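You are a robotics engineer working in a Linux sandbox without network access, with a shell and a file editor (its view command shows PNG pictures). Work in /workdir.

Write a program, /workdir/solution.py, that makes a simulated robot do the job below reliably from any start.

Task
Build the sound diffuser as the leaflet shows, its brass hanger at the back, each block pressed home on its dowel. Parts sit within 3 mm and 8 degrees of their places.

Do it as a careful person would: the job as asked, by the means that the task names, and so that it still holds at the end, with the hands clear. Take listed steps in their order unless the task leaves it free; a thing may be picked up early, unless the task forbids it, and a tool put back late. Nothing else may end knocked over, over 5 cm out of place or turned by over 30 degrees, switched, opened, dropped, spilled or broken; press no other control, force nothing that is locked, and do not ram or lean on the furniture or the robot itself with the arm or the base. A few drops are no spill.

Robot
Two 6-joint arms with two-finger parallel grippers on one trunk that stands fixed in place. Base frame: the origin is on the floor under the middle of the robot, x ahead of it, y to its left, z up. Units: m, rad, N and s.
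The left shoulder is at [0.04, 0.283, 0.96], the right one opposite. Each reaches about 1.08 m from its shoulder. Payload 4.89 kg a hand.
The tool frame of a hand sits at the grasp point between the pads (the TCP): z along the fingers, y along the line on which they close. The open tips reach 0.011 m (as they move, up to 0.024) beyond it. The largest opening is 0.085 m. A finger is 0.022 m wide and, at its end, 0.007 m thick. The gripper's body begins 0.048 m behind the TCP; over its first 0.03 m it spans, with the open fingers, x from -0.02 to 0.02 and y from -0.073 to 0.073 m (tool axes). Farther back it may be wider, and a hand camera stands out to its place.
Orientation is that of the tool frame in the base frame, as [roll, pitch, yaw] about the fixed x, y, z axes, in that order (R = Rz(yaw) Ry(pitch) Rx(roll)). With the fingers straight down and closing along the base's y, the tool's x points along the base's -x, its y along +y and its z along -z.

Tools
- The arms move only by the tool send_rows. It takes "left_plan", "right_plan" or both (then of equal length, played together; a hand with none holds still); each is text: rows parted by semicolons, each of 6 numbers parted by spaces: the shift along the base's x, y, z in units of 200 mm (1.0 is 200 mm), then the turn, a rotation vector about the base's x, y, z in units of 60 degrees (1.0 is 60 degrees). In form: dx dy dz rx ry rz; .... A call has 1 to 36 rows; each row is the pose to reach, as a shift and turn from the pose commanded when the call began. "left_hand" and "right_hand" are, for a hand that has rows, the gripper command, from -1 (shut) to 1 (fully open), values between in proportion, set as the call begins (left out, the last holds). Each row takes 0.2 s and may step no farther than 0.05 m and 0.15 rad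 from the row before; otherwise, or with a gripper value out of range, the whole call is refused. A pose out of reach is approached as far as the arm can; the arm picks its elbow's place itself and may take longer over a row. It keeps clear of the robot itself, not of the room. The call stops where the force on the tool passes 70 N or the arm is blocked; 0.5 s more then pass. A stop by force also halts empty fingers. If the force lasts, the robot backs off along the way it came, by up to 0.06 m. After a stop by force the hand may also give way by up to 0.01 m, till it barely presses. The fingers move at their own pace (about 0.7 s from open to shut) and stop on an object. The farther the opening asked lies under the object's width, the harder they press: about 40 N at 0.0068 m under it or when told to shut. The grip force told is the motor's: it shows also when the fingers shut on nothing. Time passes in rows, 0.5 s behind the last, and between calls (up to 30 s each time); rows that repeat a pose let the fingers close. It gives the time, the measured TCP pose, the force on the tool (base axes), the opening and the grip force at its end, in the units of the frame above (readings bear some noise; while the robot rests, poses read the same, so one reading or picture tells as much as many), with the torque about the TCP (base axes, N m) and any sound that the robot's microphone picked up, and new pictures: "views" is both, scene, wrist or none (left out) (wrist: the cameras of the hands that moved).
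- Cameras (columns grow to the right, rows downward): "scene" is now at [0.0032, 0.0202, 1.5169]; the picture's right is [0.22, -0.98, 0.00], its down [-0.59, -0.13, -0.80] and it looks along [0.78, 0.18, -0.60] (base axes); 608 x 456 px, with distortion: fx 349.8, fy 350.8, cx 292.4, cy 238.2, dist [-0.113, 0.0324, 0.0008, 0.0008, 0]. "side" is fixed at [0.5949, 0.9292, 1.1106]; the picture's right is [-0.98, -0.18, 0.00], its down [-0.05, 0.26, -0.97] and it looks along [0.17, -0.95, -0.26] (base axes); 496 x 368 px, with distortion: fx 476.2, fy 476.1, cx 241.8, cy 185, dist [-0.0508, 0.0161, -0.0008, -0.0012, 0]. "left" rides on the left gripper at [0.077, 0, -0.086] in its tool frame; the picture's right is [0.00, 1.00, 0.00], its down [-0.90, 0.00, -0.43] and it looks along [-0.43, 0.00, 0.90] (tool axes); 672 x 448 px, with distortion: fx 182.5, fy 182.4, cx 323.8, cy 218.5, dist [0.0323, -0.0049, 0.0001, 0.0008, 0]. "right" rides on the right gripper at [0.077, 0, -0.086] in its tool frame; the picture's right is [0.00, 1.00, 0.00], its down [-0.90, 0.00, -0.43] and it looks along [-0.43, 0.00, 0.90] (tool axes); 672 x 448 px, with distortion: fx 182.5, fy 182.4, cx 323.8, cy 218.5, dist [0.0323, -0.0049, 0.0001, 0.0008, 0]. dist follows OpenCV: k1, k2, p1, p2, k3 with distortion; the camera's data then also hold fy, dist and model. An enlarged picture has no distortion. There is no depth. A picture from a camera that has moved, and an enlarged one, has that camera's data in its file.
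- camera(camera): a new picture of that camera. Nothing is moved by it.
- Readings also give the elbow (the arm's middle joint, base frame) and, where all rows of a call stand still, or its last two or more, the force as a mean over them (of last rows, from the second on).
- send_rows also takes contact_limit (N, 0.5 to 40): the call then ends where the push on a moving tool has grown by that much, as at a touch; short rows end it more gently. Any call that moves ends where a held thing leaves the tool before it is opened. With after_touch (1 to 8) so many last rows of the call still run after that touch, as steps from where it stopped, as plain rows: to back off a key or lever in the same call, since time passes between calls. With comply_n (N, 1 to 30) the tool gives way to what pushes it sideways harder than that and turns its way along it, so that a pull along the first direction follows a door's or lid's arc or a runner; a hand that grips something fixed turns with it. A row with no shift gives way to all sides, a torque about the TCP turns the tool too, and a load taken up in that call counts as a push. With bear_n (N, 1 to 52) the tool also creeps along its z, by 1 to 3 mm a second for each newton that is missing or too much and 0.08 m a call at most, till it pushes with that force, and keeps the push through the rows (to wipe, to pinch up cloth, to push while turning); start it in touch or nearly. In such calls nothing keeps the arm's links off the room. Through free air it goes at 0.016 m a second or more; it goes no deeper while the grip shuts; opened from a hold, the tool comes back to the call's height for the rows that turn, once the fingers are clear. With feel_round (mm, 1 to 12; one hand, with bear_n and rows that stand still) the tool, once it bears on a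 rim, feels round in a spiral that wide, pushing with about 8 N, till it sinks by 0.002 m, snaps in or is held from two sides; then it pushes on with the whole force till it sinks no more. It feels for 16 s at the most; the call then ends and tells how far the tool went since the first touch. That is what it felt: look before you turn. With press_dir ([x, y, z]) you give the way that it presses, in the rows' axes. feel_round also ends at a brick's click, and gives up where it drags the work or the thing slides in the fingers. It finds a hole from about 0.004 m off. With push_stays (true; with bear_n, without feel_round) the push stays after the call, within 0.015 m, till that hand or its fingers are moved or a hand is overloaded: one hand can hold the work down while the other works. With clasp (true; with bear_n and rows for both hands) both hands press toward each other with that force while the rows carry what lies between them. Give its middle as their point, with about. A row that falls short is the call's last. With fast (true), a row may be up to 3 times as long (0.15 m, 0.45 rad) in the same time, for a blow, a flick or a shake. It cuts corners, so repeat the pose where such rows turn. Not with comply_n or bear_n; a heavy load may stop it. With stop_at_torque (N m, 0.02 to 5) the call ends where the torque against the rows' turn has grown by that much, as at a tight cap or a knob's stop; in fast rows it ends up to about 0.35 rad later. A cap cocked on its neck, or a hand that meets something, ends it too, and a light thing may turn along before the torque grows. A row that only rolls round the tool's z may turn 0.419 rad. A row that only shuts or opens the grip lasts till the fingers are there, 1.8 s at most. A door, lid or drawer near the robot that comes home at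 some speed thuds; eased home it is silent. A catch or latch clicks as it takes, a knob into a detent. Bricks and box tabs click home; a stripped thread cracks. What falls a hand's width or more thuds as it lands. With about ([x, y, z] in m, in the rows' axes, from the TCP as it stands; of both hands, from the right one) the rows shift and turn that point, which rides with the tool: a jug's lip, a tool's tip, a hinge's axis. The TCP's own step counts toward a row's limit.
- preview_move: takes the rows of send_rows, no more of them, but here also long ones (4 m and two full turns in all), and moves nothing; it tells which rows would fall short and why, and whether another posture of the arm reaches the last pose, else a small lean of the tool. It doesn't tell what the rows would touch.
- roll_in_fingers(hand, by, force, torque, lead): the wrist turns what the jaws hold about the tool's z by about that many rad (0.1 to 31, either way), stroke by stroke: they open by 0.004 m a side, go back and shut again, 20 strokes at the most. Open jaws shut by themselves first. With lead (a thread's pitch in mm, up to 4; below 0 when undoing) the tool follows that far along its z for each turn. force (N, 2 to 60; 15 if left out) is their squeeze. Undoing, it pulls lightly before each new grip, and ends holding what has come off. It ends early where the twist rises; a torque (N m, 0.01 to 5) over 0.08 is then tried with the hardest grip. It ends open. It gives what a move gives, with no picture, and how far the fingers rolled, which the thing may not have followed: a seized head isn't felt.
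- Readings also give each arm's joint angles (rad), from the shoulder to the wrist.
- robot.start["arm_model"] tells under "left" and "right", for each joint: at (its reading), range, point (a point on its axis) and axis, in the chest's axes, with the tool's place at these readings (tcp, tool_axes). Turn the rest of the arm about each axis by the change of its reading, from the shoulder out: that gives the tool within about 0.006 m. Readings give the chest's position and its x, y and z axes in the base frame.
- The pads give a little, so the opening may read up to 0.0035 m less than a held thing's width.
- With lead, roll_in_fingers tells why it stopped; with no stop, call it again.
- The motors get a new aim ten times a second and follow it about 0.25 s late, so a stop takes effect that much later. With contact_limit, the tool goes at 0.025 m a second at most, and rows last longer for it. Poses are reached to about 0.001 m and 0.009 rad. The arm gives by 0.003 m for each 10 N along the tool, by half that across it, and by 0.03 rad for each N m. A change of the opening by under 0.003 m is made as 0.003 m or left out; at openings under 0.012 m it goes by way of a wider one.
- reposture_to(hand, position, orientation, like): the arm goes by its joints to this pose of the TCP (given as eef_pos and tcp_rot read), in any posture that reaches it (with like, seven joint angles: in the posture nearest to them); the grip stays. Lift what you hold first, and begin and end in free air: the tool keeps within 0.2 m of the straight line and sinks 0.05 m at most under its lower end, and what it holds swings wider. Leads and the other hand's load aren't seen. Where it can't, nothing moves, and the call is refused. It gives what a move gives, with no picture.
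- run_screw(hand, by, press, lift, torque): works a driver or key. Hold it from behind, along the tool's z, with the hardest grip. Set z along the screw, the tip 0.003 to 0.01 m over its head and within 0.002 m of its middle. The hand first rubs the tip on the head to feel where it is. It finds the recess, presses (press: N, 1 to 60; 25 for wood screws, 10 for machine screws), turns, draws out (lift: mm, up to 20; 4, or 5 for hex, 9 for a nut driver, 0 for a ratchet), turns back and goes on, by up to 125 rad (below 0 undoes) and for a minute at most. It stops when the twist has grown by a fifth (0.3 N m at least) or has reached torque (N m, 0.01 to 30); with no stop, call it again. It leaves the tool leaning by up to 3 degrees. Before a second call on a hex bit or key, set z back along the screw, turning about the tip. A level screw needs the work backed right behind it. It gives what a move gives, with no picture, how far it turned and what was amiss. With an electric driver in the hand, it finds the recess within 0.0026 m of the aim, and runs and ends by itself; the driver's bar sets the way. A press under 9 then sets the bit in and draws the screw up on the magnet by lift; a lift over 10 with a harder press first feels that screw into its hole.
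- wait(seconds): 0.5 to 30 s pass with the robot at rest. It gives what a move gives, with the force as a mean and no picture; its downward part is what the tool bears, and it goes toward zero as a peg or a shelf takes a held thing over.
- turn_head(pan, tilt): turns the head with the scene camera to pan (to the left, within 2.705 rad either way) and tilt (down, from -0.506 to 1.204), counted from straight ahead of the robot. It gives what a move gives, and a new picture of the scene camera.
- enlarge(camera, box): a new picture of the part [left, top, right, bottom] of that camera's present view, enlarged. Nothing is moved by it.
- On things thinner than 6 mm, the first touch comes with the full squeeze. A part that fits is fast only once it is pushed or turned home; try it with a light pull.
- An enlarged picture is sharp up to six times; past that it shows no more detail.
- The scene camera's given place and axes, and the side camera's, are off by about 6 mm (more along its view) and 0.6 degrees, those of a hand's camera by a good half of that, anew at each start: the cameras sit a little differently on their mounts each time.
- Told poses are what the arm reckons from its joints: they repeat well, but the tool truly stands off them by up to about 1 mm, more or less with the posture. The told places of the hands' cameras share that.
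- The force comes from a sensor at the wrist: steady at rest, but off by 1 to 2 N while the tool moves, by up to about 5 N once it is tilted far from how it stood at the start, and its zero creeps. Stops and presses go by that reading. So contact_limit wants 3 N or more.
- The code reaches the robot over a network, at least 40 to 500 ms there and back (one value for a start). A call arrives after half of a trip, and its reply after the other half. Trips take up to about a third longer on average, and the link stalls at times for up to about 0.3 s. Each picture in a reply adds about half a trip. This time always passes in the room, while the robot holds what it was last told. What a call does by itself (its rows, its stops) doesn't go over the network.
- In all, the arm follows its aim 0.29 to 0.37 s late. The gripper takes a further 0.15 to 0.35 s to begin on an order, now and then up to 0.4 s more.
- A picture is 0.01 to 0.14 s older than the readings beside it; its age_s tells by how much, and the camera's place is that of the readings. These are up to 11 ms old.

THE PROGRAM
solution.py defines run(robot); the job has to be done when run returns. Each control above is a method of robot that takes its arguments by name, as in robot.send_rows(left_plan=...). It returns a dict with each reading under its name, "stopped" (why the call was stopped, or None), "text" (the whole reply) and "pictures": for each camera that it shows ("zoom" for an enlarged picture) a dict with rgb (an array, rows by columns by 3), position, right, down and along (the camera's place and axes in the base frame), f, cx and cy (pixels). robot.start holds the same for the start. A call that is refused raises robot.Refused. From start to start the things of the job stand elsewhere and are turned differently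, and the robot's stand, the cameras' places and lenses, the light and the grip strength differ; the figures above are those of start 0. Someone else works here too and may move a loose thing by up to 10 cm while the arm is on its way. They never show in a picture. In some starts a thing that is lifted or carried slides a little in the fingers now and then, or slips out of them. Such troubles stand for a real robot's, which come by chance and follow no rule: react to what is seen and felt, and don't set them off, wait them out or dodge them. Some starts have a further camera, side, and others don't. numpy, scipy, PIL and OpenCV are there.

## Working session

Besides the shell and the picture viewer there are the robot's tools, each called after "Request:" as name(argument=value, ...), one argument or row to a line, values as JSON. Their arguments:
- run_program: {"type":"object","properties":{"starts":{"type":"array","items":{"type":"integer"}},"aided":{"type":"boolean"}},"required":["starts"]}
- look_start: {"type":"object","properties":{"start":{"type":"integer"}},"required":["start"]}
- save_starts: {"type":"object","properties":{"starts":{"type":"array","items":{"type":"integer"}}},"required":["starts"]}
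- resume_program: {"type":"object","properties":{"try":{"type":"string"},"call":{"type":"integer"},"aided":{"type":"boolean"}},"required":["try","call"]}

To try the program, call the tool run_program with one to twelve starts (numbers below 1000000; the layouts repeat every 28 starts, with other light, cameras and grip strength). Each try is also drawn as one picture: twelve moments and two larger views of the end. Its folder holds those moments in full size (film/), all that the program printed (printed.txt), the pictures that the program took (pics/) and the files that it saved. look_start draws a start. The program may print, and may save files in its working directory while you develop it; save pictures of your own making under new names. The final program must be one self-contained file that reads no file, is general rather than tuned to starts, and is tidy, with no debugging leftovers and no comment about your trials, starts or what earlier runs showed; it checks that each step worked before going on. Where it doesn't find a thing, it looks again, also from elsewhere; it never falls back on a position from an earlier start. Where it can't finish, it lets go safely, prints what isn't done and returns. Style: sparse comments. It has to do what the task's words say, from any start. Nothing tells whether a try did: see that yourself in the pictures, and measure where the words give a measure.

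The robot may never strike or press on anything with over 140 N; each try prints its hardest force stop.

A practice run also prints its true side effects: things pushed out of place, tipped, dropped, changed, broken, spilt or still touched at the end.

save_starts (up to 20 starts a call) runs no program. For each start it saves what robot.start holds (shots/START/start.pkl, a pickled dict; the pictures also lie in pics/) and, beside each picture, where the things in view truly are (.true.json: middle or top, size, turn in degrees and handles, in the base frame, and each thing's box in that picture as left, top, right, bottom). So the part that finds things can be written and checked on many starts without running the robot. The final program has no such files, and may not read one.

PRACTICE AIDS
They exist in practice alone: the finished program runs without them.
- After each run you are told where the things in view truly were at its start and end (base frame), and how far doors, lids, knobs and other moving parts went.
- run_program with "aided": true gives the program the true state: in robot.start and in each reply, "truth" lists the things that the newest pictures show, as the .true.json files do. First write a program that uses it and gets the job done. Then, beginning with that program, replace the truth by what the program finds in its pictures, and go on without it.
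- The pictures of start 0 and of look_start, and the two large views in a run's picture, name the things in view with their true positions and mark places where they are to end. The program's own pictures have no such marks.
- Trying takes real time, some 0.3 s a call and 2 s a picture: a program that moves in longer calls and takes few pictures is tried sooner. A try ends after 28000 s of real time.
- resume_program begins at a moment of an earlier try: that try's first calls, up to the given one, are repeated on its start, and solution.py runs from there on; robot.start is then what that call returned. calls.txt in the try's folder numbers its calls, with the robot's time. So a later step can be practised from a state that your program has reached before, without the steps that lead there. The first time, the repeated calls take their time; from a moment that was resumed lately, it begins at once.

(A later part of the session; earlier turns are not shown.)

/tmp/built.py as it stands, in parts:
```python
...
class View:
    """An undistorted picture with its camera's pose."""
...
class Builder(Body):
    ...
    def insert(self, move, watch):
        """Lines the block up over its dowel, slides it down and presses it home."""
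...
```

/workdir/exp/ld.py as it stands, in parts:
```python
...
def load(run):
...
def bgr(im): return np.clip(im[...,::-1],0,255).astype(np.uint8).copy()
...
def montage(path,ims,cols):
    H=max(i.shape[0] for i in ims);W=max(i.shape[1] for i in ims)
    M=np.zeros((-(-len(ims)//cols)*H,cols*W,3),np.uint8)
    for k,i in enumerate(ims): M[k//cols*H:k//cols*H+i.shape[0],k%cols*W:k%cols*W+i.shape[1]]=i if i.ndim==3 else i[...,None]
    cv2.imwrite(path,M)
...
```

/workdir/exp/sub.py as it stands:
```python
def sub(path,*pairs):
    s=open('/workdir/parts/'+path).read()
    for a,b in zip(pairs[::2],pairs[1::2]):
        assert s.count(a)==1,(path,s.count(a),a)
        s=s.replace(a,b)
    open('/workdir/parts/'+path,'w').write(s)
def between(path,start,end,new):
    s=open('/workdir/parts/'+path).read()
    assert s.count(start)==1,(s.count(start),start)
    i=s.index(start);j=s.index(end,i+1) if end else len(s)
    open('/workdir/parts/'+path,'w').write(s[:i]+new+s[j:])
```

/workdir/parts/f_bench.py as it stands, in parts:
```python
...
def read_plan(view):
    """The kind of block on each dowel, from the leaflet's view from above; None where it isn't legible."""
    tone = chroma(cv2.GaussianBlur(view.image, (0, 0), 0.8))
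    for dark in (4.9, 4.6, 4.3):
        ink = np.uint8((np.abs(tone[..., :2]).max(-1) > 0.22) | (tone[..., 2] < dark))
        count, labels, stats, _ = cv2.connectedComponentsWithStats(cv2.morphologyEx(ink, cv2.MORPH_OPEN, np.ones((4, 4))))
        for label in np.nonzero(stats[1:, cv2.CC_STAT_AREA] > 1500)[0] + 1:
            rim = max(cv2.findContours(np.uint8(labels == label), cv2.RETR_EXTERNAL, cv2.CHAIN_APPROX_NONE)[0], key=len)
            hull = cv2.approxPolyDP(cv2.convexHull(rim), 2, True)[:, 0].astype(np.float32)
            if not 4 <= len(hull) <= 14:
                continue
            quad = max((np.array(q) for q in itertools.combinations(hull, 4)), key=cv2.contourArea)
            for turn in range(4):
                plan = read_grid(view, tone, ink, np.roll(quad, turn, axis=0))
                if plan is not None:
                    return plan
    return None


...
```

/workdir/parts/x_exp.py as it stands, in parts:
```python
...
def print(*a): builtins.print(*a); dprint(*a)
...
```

Request:
run_program(
  starts=[68,72,75,77],
  aided=true,
)

```text
start 68: the program ran to its end; ended at 677 s after 319 calls; force stops 0; side effects: none; picture: runs/015_start68/film.png
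truly, at the start (base frame, m): diffuser block middle [0.783, 0.03, 0.779], turned -86.0 degrees; diffuser block middle [0.921, -0.075, 0.799], turned -92.0 degrees; diffuser block middle [0.798, 0.091, 0.769], turned 126.0 degrees; diffuser block middle [0.852, -0.075, 0.789], turned -90.0 degrees; diffuser block middle [0.709, -0.04, 0.764], turned 157.0 degrees; diffuser block middle [0.852, -0.215, 0.789], turned -89.0 degrees; diffuser block middle [0.716, 0.314, 0.76], turned 20.0 degrees; diffuser block middle [0.921, 0.275, 0.799], turned -88.0 degrees; diffuser block middle [0.849, 0.262, 0.773], turned 31.0 degrees; diffuser block middle [0.921, 0.345, 0.799], turned -93.0 degrees; diffuser block middle [0.783, 0.24, 0.769], turned -90.0 degrees; diffuser block middle [0.852, -0.145, 0.789], turned -92.0 degrees; diffuser block middle [0.731, -0.152, 0.769], turned -160.0 degrees; diffuser block middle [0.783, 0.31, 0.769], turned -87.0 degrees; diffuser block middle [0.852, 0.345, 0.789], turned -91.0 degrees; diffuser block middle [0.969, -0.157, 0.773], turned -81.0 degrees
truly, at the end (base frame, m): diffuser block middle [1.0, 0.139, 0.797], turned -90.0 degrees; diffuser block middle [0.92, 0.019, 0.817], turned 0.0 degrees; diffuser block middle [0.96, 0.179, 0.787], turned -180.0 degrees; diffuser block middle [1.0, 0.099, 0.807], turned -90.0 degrees; diffuser block middle [0.96, 0.099, 0.797], turned -180.0 degrees; diffuser block middle [0.96, 0.019, 0.807], turned -90.0 degrees; diffuser block middle [0.92, 0.139, 0.787], turned 0.0 degrees; diffuser block middle [0.92, 0.099, 0.817], turned -90.0 degrees; diffuser block middle [0.88, 0.179, 0.797], turned -180.0 degrees; diffuser block middle [1.0, 0.059, 0.817], turned -90.0 degrees; diffuser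 block middle [1.0, 0.019, 0.787], turned 180.0 degrees; diffuser block middle [0.88, 0.059, 0.807], turned -90.0 degrees; diffuser block middle [0.92, 0.059, 0.797], turned 180.0 degrees; diffuser block middle [0.88, 0.099, 0.787], turned -90.0 degrees; diffuser block middle [0.96, 0.139, 0.807], turned -90.0 degrees; diffuser block middle [0.88, 0.139, 0.817], turned -180.0 degrees
a move was stopped (stopped in row 8 (left hand): the held thing left the tool; the commanded pose is now the measured one); looking again
a move was stopped (stopped in row 9 (left hand): the held thing left the tool; the commanded pose is now the measured one); looking again
Done: all blocks are pressed home.
clock 676.7 cpu 46.150247903

start 72: the program ran to its end; ended at 23 s after 13 calls; force stops 0; side effects: none; picture: runs/015_start72/film.png
truly, at the start (base frame, m): diffuser block middle [0.783, 0.03, 0.779], turned -86.0 degrees; diffuser block middle [0.972, -0.098, 0.773], turned -155.0 degrees; diffuser block middle [0.783, 0.1, 0.769], turned -90.0 degrees; diffuser block middle [0.852, -0.075, 0.789], turned -90.0 degrees; diffuser block middle [0.783, -0.04, 0.779], turned -91.0 degrees; diffuser block middle [0.852, -0.215, 0.789], turned -89.0 degrees; diffuser block middle [0.703, 0.409, 0.76], turned -68.0 degrees; diffuser block middle [0.946, 0.253, 0.773], turned -15.0 degrees; diffuser block middle [0.852, 0.258, 0.773], turned -119.0 degrees; diffuser block middle [0.922, 0.391, 0.773], turned 110.0 degrees; diffuser block middle [0.709, 0.196, 0.76], turned -38.0 degrees; diffuser block middle [0.852, -0.145, 0.789], turned -92.0 degrees; diffuser block middle [0.783, -0.11, 0.779], turned -93.0 degrees; diffuser block middle [0.778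, 0.269, 0.769], turned -136.0 degrees; diffuser block middle [0.852, 0.345, 0.789], turned -91.0 degrees; diffuser block middle [0.971, -0.162, 0.773], turned -136.0 degrees
truly, at the end (base frame, m): diffuser block middle [0.783, 0.03, 0.779], turned -86.0 degrees; diffuser block middle [0.972, -0.098, 0.773], turned -155.0 degrees; diffuser block middle [0.783, 0.1, 0.769], turned -90.0 degrees; diffuser block middle [0.852, -0.075, 0.789], turned -90.0 degrees; diffuser block middle [0.783, -0.04, 0.779], turned -91.0 degrees; diffuser block middle [0.852, -0.215, 0.789], turned -89.0 degrees; diffuser block middle [0.703, 0.409, 0.76], turned -68.0 degrees; diffuser block middle [0.946, 0.253, 0.773], turned -15.0 degrees; diffuser block middle [0.852, 0.258, 0.773], turned -119.0 degrees; diffuser block middle [0.922, 0.391, 0.773], turned 110.0 degrees; diffuser block middle [0.709, 0.196, 0.76], turned -38.0 degrees; diffuser block middle [0.852, -0.145, 0.789], turned -92.0 degrees; diffuser block middle [0.783, -0.11, 0.779], turned -93.0 degrees; diffuser block middle [0.778, 0.269, 0.769], turned -136.0 degrees; diffuser block middle [0.852, 0.345, 0.789], turned -91.0 degrees; diffuser block middle [0.971, -0.162, 0.773], turned -136.0 degrees
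the leaflet couldn't be read
Not done: 20 blocks aren't placed, 0 weren't heard to snap home.
clock 22.6 cpu 4.123697154

start 75: the program ran to its end; ended at 715 s after 349 calls; force stops 0; side effects: none; picture: runs/015_start75/film.png
truly, at the start (base frame, m): diffuser block middle [0.791, -0.011, 0.773], turned 43.0 degrees; diffuser block middle [0.993, -0.127, 0.773], turned -49.0 degrees; diffuser block middle [0.783, 0.05, 0.769], turned -90.0 degrees; diffuser block middle [0.852, -0.125, 0.789], turned -90.0 degrees; diffuser block middle [0.779, -0.125, 0.773], turned -116.0 degrees; diffuser block middle [0.852, -0.265, 0.789], turned -89.0 degrees; diffuser block middle [0.759, 0.398, 0.767], turned -89.0 degrees; diffuser block middle [0.921, 0.225, 0.799], turned -88.0 degrees; diffuser block middle [0.852, 0.225, 0.779], turned -87.0 degrees; diffuser block middle [0.921, 0.295, 0.799], turned -93.0 degrees; diffuser block middle [0.709, 0.215, 0.76], turned -129.0 degrees; diffuser block middle [0.862, -0.204, 0.773], turned -38.0 degrees; diffuser block middle [0.796, -0.208, 0.773], turned -24.0 degrees; diffuser block middle [0.792, 0.235, 0.769], turned -133.0 degrees; diffuser block middle [0.852, 0.295, 0.789], turned -91.0 degrees; diffuser block middle [0.941, -0.225, 0.773], turned 73.0 degrees
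truly, at the end (base frame, m): diffuser block middle [0.961, 0.05, 0.797], turned -90.0 degrees; diffuser block middle [1.001, 0.01, 0.817], turned -180.0 degrees; diffuser block middle [1.001, -0.03, 0.787], turned 0.0 degrees; diffuser block middle [1.001, 0.05, 0.807], turned -90.0 degrees; diffuser block middle [0.881, 0.13, 0.797], turned -180.0 degrees; diffuser block middle [0.961, -0.03, 0.807], turned 0.0 degrees; diffuser block middle [0.961, 0.01, 0.787], turned -180.0 degrees; diffuser block middle [1.001, 0.13, 0.817], turned -90.0 degrees; diffuser block middle [1.001, 0.09, 0.797], turned -90.0 degrees; diffuser block middle [0.921, 0.05, 0.817], turned -90.0 degrees; diffuser block middle [0.921, 0.09, 0.787], turned -180.0 degrees; diffuser block middle [0.881, 0.01, 0.807], turned -180.0 degrees; diffuser block middle [0.881, -0.03, 0.797], turned 180.0 degrees; diffuser block middle [0.961, 0.13, 0.787], turned -180.0 degrees; diffuser block middle [0.961, 0.09, 0.807], turned -90.0 degrees; diffuser block middle [0.921, -0.03, 0.817], turned -180.0 degrees
a move was stopped (stopped in row 7 (left hand): the held thing left the tool; the commanded pose is now the measured one); looking again
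a move was stopped (stopped in row 5 (right hand): the held thing left the tool; the commanded pose is now the measured one); looking again
a move was stopped (stopped in row 7 (right hand): the held thing left the tool; the commanded pose is now the measured one); looking again
Done: all blocks are pressed home.
clock 715.2 cpu 46.797623445

start 77: the program ran to its end; ended at 608 s after 265 calls; force stops 0; side effects: none; picture: runs/015_start77/film.png
truly, at the start (base frame, m): diffuser block middle [0.745, 0.026, 0.77], turned -180.0 degrees; diffuser block middle [0.921, -0.075, 0.799], turned -92.0 degrees; diffuser block middle [0.783, 0.1, 0.769], turned -90.0 degrees; diffuser block middle [0.859, -0.082, 0.773], turned 84.0 degrees; diffuser block middle [0.708, -0.101, 0.764], turned -12.0 degrees; diffuser block middle [0.852, -0.215, 0.789], turned -89.0 degrees; diffuser block middle [0.741, 0.406, 0.765], turned -85.0 degrees; diffuser block middle [0.909, 0.288, 0.773], turned 63.0 degrees; diffuser block middle [0.798, 0.326, 0.773], turned 92.0 degrees; diffuser block middle [0.94, 0.391, 0.773], turned 7.0 degrees; diffuser block middle [0.783, 0.24, 0.769], turned -90.0 degrees; diffuser block middle [0.852, -0.158, 0.773], turned -43.0 degrees; diffuser block middle [0.783, -0.11, 0.779], turned -93.0 degrees; diffuser block middle [0.707, 0.241, 0.76], turned 68.0 degrees; diffuser block middle [0.852, 0.345, 0.789], turned -91.0 degrees; diffuser block middle [0.979, -0.102, 0.773], turned -116.0 degrees
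truly, at the end (base frame, m): diffuser block middle [0.921, 0.059, 0.797], turned 180.0 degrees; diffuser block middle [1.001, 0.179, 0.817], turned -90.0 degrees; diffuser block middle [0.921, 0.139, 0.787], turned -90.0 degrees; diffuser block middle [0.961, 0.139, 0.807], turned 180.0 degrees; diffuser block middle [0.961, 0.099, 0.797], turned -180.0 degrees; diffuser block middle [0.961, 0.019, 0.807], turned -90.0 degrees; diffuser block middle [1.001, 0.019, 0.787], turned -180.0 degrees; diffuser block middle [0.881, 0.139, 0.817], turned -180.0 degrees; diffuser block middle [0.881, 0.019, 0.797], turned -180.0 degrees; diffuser block middle [1.001, 0.059, 0.817], turned 180.0 degrees; diffuser block middle [0.881, 0.099, 0.787], turned -90.0 degrees; diffuser block middle [0.881, 0.059, 0.807], turned 180.0 degrees; diffuser block middle [1.001, 0.139, 0.797], turned -90.0 degrees; diffuser block middle [0.961, 0.179, 0.787], turned 0.0 degrees; diffuser block middle [0.921, 0.179, 0.807], turned -90.0 degrees; diffuser block middle [0.921, 0.099, 0.817], turned 180.0 degrees
Done: all blocks are pressed home.
clock 608.0 cpu 31.244181721
```

```bash
cd /workdir; ./sum.sh 015 2>&1 | cut -c1-170 | grep -v "^a move\|^Done\|^clock"; grep -h RESULT /tmp/ma.txt /tmp/mb.txt | grep -v "placed 20" ; grep -hc RESULT /tmp/ma.txt /tmp/mb.txt; python - <<'E'
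import sys;sys.path.insert(0,'/workdir/exp')
from ld import *
L=pickle.load(open('runs/015_start72/log.pkl','rb'))
P=[r['pictures']['zoom'] for n,k,r in L if n=='enlarge'];print([(n,k) for n,k,r in L if n!='send_rows' and n!='start'])
montage('pics/m.png',[bgr(p['rgb']) for p in P[2:]],2)
E
```

```text
== /workdir/runs/015_start68
  #25   35 known [5 5 5 5] [5 5 5 5]
  #87  166 slid 0.6394 [-0.0003  0.0002 -0.0003] [-0.0001 -0.0035 -0.0005]
  #148  310 slid 0.6444 [-0.0005 -0.0001 -0.0015] [ 0.0003  0.0045 -0.    ]
    #190 408.0 6 {'contact_limit': 12} left p[0.9171, 0.1796, 0.8552] F[-1.8, -0.4, -1.5] o0.038 STOP6 
    #201 429.0 9 {} left p[0.8765, 0.0585, 0.9307] F[-0.5, -0.2, 0.3] o0.0 right p[0.8806, -0.1924, 0.932] F[-2.6, 0.2, -0.7] o0.0476 stopped in row 8 (left hand): the he
  #221  459 known [0 0 1 0] [5 5 5 5]
    #240 508.8 26 {} left p[0.9685, 0.0778, 0.9845] F[-0.8, -0.5, -1.0] o0.0 right p[0.817, -0.4104, 1.1627] F[0.0, -0.1, -0.1] o0.0476 stopped in row 9 (left hand): the 
  #260  537 known [0 0 0 1] [5 5 5 5]
  #315  661 slid 0.7016 [0.0021 0.0011 0.0011] [-0.001  -0.0344  0.0005]
moves 26 regrasps 4 pick edges [0.662, 0.6662, 0.6673] colour [0.8, 0.8, 0.8] held [0.508, 0.6394, 0.6421, 0.7247]
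== /workdir/runs/015_start72
the leaflet couldn't be read
Not done: 20 blocks aren't placed, 0 weren't heard to snap home.
moves 0 regrasps 0 pick edges [] colour [] held []
== /workdir/runs/015_start75
  #25   34 known [5 5 5 5] [5 5 5 5]
    #106 213.8 19 {} left p[0.853, 0.0073, 0.877] F[-0.2, -0.3, 0.5] o0.0 right p[0.9599, -0.2029, 0.9219] F[0.2, 0.9, -0.9] o0.0485 stopped in row 7 (left hand): the hel
  #126  241 known [0 1 0 0] [5 5 5 5]
    #173 352.1 12 {} left p[0.9233, 0.2254, 1.0308] F[-1.9, -0.8, 1.2] o0.0475 right p[0.8534, -0.1196, 0.9058] F[-0.4, 1.7, 0.3] o0.0 stopped in row 5 (right hand): the 
  #193  380 known [0 0 0 0] [5 5 5 5]
    #240 485.9 10 {} left p[0.9156, 0.1291, 0.8368] F[0.2, -0.8, -0.9] o0.0475 right p[0.832, -0.2326, 0.8165] F[0.5, 0.2, 0.7] o0.0 stopped in row 7 (right hand): the he
  #260  513 known [0 0 1 0] [5 5 5 5]
    #342 699.3 7 {'contact_limit': 12} left p[0.8536, 0.0903, 0.8667] F[-0.5, -0.7, -1.9] o0.0379 STOP7 
moves 27 regrasps 5 pick edges [0.6045, 0.6899, 0.7139] colour [0.5065, 0.6539, 0.7379] held [0.6834, 0.7171, 0.7172, 0.7219]
== /workdir/runs/015_start77
  #25   34 known [5 5 5 5] [5 5 5 5]
  #87  170 slid 0.6644 [ 0.0011 -0.0008 -0.0014] [ 0.0005  0.0015 -0.0002]
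    #135 288.2 5 {'contact_limit': 12} left p[0.8727, 0.0187, 0.8346] F[-0.7, 2.2, 1.9] o0.038 STOP5 
moves 23 regrasps 3 pick edges [0.6484, 0.6861, 0.6958] colour [0.7656, 0.8, 0.8] held [0.6148, 0.7147, 0.7192, 0.7283]
25
28
[('turn_head', {'pan': -0.010567167804079215, 'tilt': 0.7371131241111483}), ('enlarge', {'camera': 'scene', 'box': [148, 136, 432, 348]}), ('turn_head', {'pan': 0.09814387057861333, 'tilt': 0.6600775505035796}), ('enlarge', {'camera': 'scene', 'box': [232, 215, 346, 301]}), ('enlarge', {'camera': 'scene', 'box': [240, 149, 358, 237]}), ('enlarge', {'camera': 'scene', 'box': [248, 156, 350, 232]}), ('enlarge', {'camera': 'scene', 'box': [203, 119, 397, 264]}), ('enlarge', {'camera': 'left', 'box': [297, 0, 672, 250]}), ('enlarge', {'camera': 'right', 'box': [0, 0, 423, 282]})]
```

View /workdir/pics/m.png

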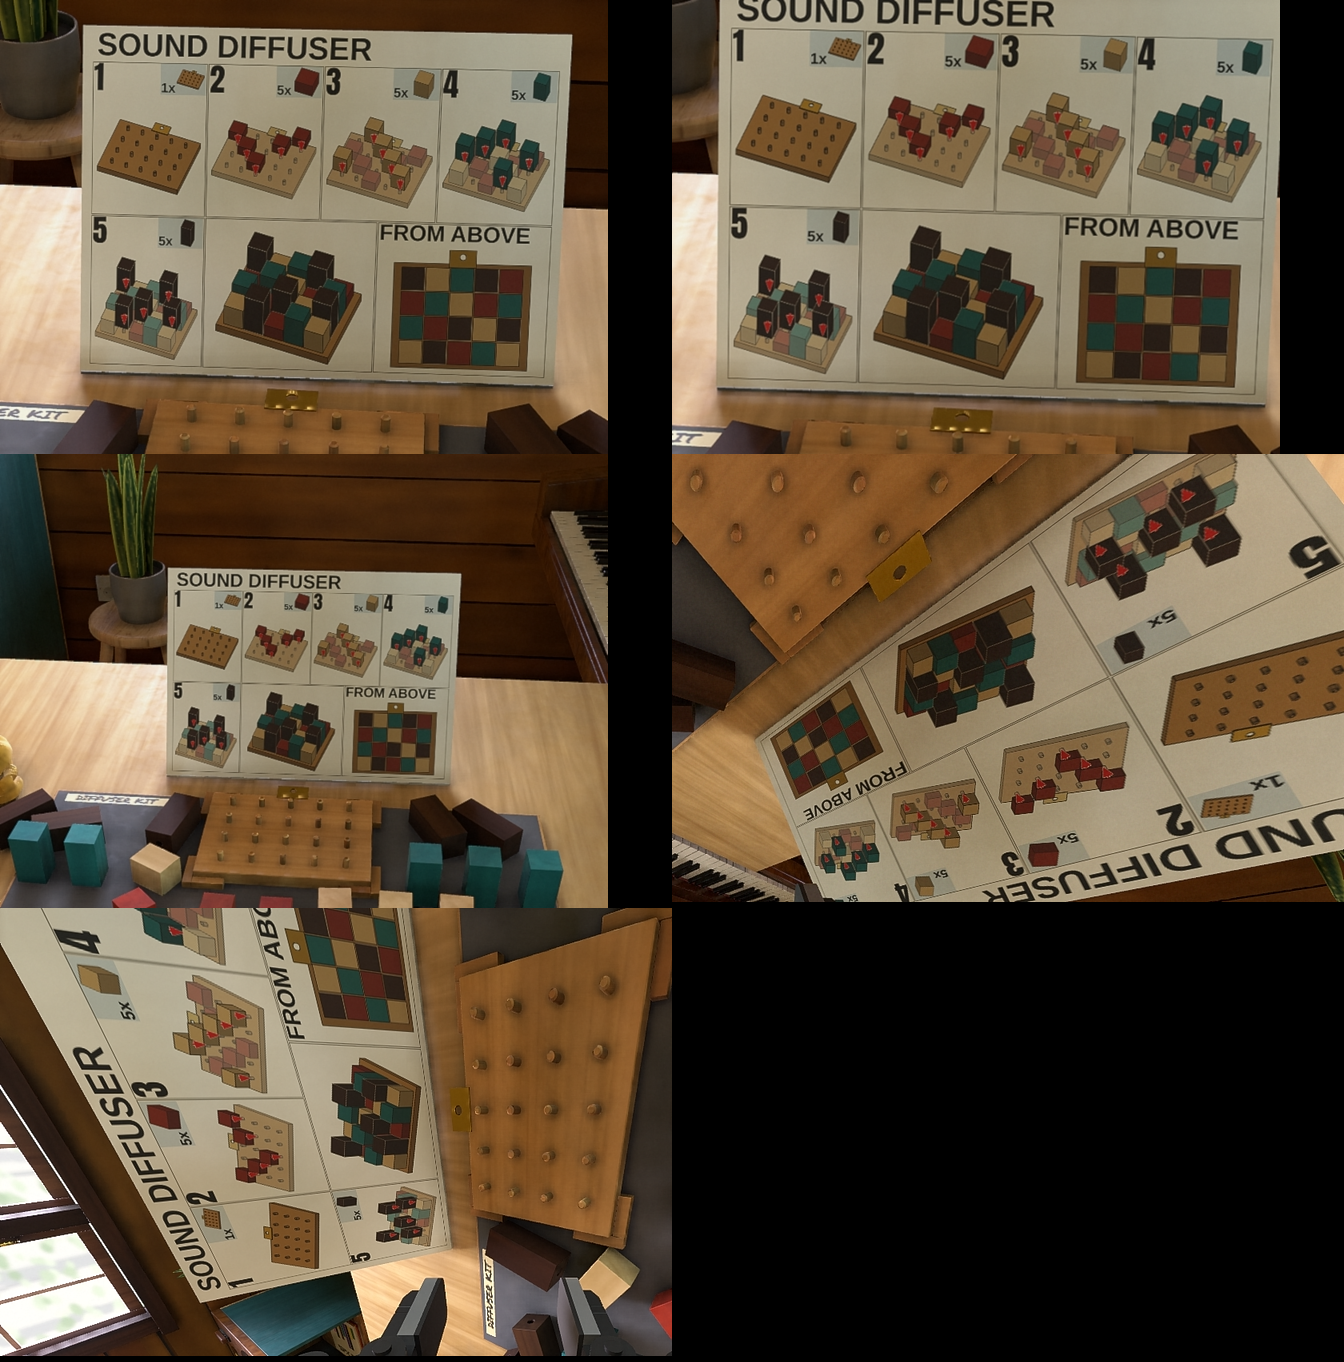

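```bash
cd /workdir && python - <<'E'
import sys;sys.path.insert(0,'exp')
from sub import *
sub('f_bench.py','''    for dark in (4.9, 4.6, 4.3):
        ink = np.uint8((np.abs(tone[..., :2]).max(-1) > 0.22) | (tone[..., 2] < dark))
''','''    for dark in np.arange(5.4, 3.3, -0.15):
        ink = np.uint8(tone[..., 2] - tone[..., 1] < dark)
''')
E
cat > exp/leaf.py <<'E'
import sys;sys.path.insert(0,'/workdir/exp')
from ld import *
if not os.path.exists('/workdir/exp/leaf.pkl') or len(sys.argv)>1:
    P={}
    for d in sorted(glob.glob('/workdir/runs/01[2-9]_*/log.pkl')):
        L=pickle.load(open(d,'rb'));Z_=[r['pictures']['zoom'] for n,k,r in L[:14] if n=='enlarge']
        P[d.split('/')[3]]=Z_[2:] if '015_start72' in d else Z_[2:3]
    pickle.dump(P,open('/workdir/exp/leaf.pkl','wb'))
P=pickle.load(open('/workdir/exp/leaf.pkl','rb'));rng=np.random.default_rng(0)
def code(p):
    r=read_plan(View(p))
    return '-' if r is None else 'o' if ''.join('RNTD'[k] for k in r)=='DNTDRRTNRTTRDNDNDRTN' else 'X'
for run,ps in P.items():
    t=time.process_time();s=''.join(code(p) for p in ps)+' ';t=time.process_time()-t
    for _ in range(16):
        p=dict(ps[0]);g=np.exp(rng.uniform(-.2,.2,3)+rng.uniform(-.9,.4));im=cv2.GaussianBlur(p['rgb']*g,(0,0),rng.uniform(.3,1.5))
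        p['rgb']=np.clip(im+rng.normal(size=im.shape)*rng.uniform(0,6),0,255);s+=code(p)
    print(run,s,round(t,2),end=' | ')
E
python exp/leaf.py
```

```text
012_start0 o oooooooooooooooo 0.03 | 012_start13 o oooooooooooooooo 0.05 | 012_start18 o oooooooooooooooo 0.03 | 012_start5 o oooooooooooooooo 0.02 | 013_start29 o oooooooooooooooo 0.02 | 013_start30 o oooooooooooooooo 0.04 | 013_start31 o oooooooooooooooo 0.05 | 013_start34 o oooooooooooooooo 0.03 | 013_start35 o oooooooooooooooo 0.03 | 013_start37 o oooooooooooooooo 0.02 | 013_start38 o oooooooooooooooo 0.03 | 013_start39 o oooooooooooooooo 0.03 | 013_start40 o oooooooooooooooo 0.05 | 013_start42 o oooooooooooooooo 0.04 | 013_start43 o oooooooooooooooo 0.03 | 013_start44 o oooooooooooooooo 0.03 | 014_start45 o oooooooooooooooo 0.04 | 014_start47 o oooooooooooooooo 0.06 | 014_start48 o oooooooooooooooo 0.03 | 014_start49 o oooooooooooooooo 0.03 | 014_start51 o oooooooooooooooo 0.04 | 014_start52 o oooooooooooooooo 0.03 | 014_start54 o oooooooooooooooo 0.04 | 014_start55 o oooooooooooooooo 0.03 | 015_start68 o oooooooooooooooo 0.04 | 015_start72 oooo- oooooooooooooooo 0.27 | 015_start75 o oooooooooooooooo 0.04 | 015_start77 o oooooooooooooooo 0.03 | 
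```

Request:
save_starts(
  starts=[200,201,202,203,204,205,206,207,208,209,210,211,212,213,214,215,216,217,218,219],
)

```text
shots/200: start.pkl, pics/000_scene.true.json, pics/000_right.true.json, pics/000_left.true.json, pics/000_side.true.json
shots/201: start.pkl, pics/000_scene.true.json, pics/000_right.true.json, pics/000_left.true.json, pics/000_side.true.json
shots/202: start.pkl, pics/000_scene.true.json, pics/000_right.true.json, pics/000_left.true.json, pics/000_side.true.json
shots/203: start.pkl, pics/000_scene.true.json, pics/000_right.true.json, pics/000_left.true.json, pics/000_side.true.json
shots/204: start.pkl, pics/000_scene.true.json, pics/000_right.true.json, pics/000_left.true.json, pics/000_side.true.json
shots/205: start.pkl, pics/000_scene.true.json, pics/000_right.true.json, pics/000_left.true.json, pics/000_side.true.json
shots/206: start.pkl, pics/000_scene.true.json, pics/000_right.true.json, pics/000_left.true.json, pics/000_side.true.json
shots/207: start.pkl, pics/000_scene.true.json, pics/000_right.true.json, pics/000_left.true.json, pics/000_side.true.json
shots/208: start.pkl, pics/000_scene.true.json, pics/000_right.true.json, pics/000_left.true.json, pics/000_side.true.json
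shots/209: start.pkl, pics/000_scene.true.json, pics/000_right.true.json, pics/000_left.true.json, pics/000_side.true.json
shots/210: start.pkl, pics/000_scene.true.json, pics/000_right.true.json, pics/000_left.true.json, pics/000_side.true.json
shots/211: start.pkl, pics/000_scene.true.json, pics/000_right.true.json, pics/000_left.true.json, pics/000_side.true.json
shots/212: start.pkl, pics/000_scene.true.json, pics/000_right.true.json, pics/000_left.true.json, pics/000_side.true.json
shots/213: start.pkl, pics/000_scene.true.json, pics/000_right.true.json, pics/000_left.true.json, pics/000_side.true.json
shots/214: start.pkl, pics/000_scene.true.json, pics/000_right.true.json, pics/000_left.true.json, pics/000_side.true.json
shots/215: start.pkl, pics/000_scene.true.json, pics/000_right.true.json, pics/000_left.true.json, pics/000_side.true.json
shots/216: start.pkl, pics/000_scene.true.json, pics/000_right.true.json, pics/000_left.true.json, pics/000_side.true.json
shots/217: start.pkl, pics/000_scene.true.json, pics/000_right.true.json, pics/000_left.true.json, pics/000_side.true.json
shots/218: start.pkl, pics/000_scene.true.json, pics/000_right.true.json, pics/000_left.true.json, pics/000_side.true.json
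shots/219: start.pkl, pics/000_scene.true.json, pics/000_right.true.json, pics/000_left.true.json, pics/000_side.true.json
```

```bash
cd /workdir && ls && wc -l parts/*.py && cat dbg.sh sum.sh
```

```text
dbg.sh
exp
mont.py
parts
pics
pr.sh
runs
sheet.py
sheet2.py
shots
solution.py
start0
sum.sh
  139 parts/a_base.py
  175 parts/b_view.py
  261 parts/c_robot.py
  106 parts/d_board.py
  204 parts/e_blocks.py
  104 parts/f_bench.py
  333 parts/g_plan.py
  406 parts/h_build.py
   56 parts/x_exp.py
 1784 total
#!/bin/bash
# debug build: dbg.sh [block limit]
cd /workdir; cat parts/[a-x]_*.py > solution.py; echo "LIMIT = ${1:-99}" >> solution.py; python -c "import ast;ast.parse(open('solution.py').read())"
#!/bin/bash
# anomalies of a run's starts: sum.sh 012
for d in /workdir/runs/$1_*; do echo "== $d"; f=$d/debug.txt; [ -f $f ] || f=$d/printed.txt; python - $f <<'P'
import re,sys
L=open(sys.argv[1]).read().split('\n');picks=[];held=[];moves=0;regr=0;late=0
for i,l in enumerate(L):
    l=re.sub(r'stopped in row (\d+) \(\w+ hand\): the force on the tool changed.*?tool got',r'STOP\1',l)
    if ' MOVE ' in l: moves+=1;regr+='slot None' in l;last=l
    elif ' pick ' in l: picks.append([float(x) for x in re.findall(r'\[([-\d.]+)\]',l)[:3]])
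    elif re.search(r' held [-\d]',l): held.append(float(l.split('held')[1].split()[0]))
    show=not l.startswith(('#',' ')) and l or any(k in l for k in(' slid ','board moved',' known ')) or ("'contact_limit': 25" in l and 'snap' not in l) or ('stopped' in l) or ('thud' in l) or ("'contact_limit': 8" in l and 'STOP' in l) or ("'contact_limit': 12" in l and 'STOP' in l and 'snap' not in l and "'contact_limit': 25" not in L[i+1]) or ("'contact_limit': 33" in l or "'contact_limit': 40" in l)
    if show: print(l[:210])
print('moves',moves,'regrasps',regr,'pick edges',sorted(p[0] for p in picks)[:3],'colour',sorted(p[1] for p in picks)[:3],'held',sorted(held)[:4])
P
done
```

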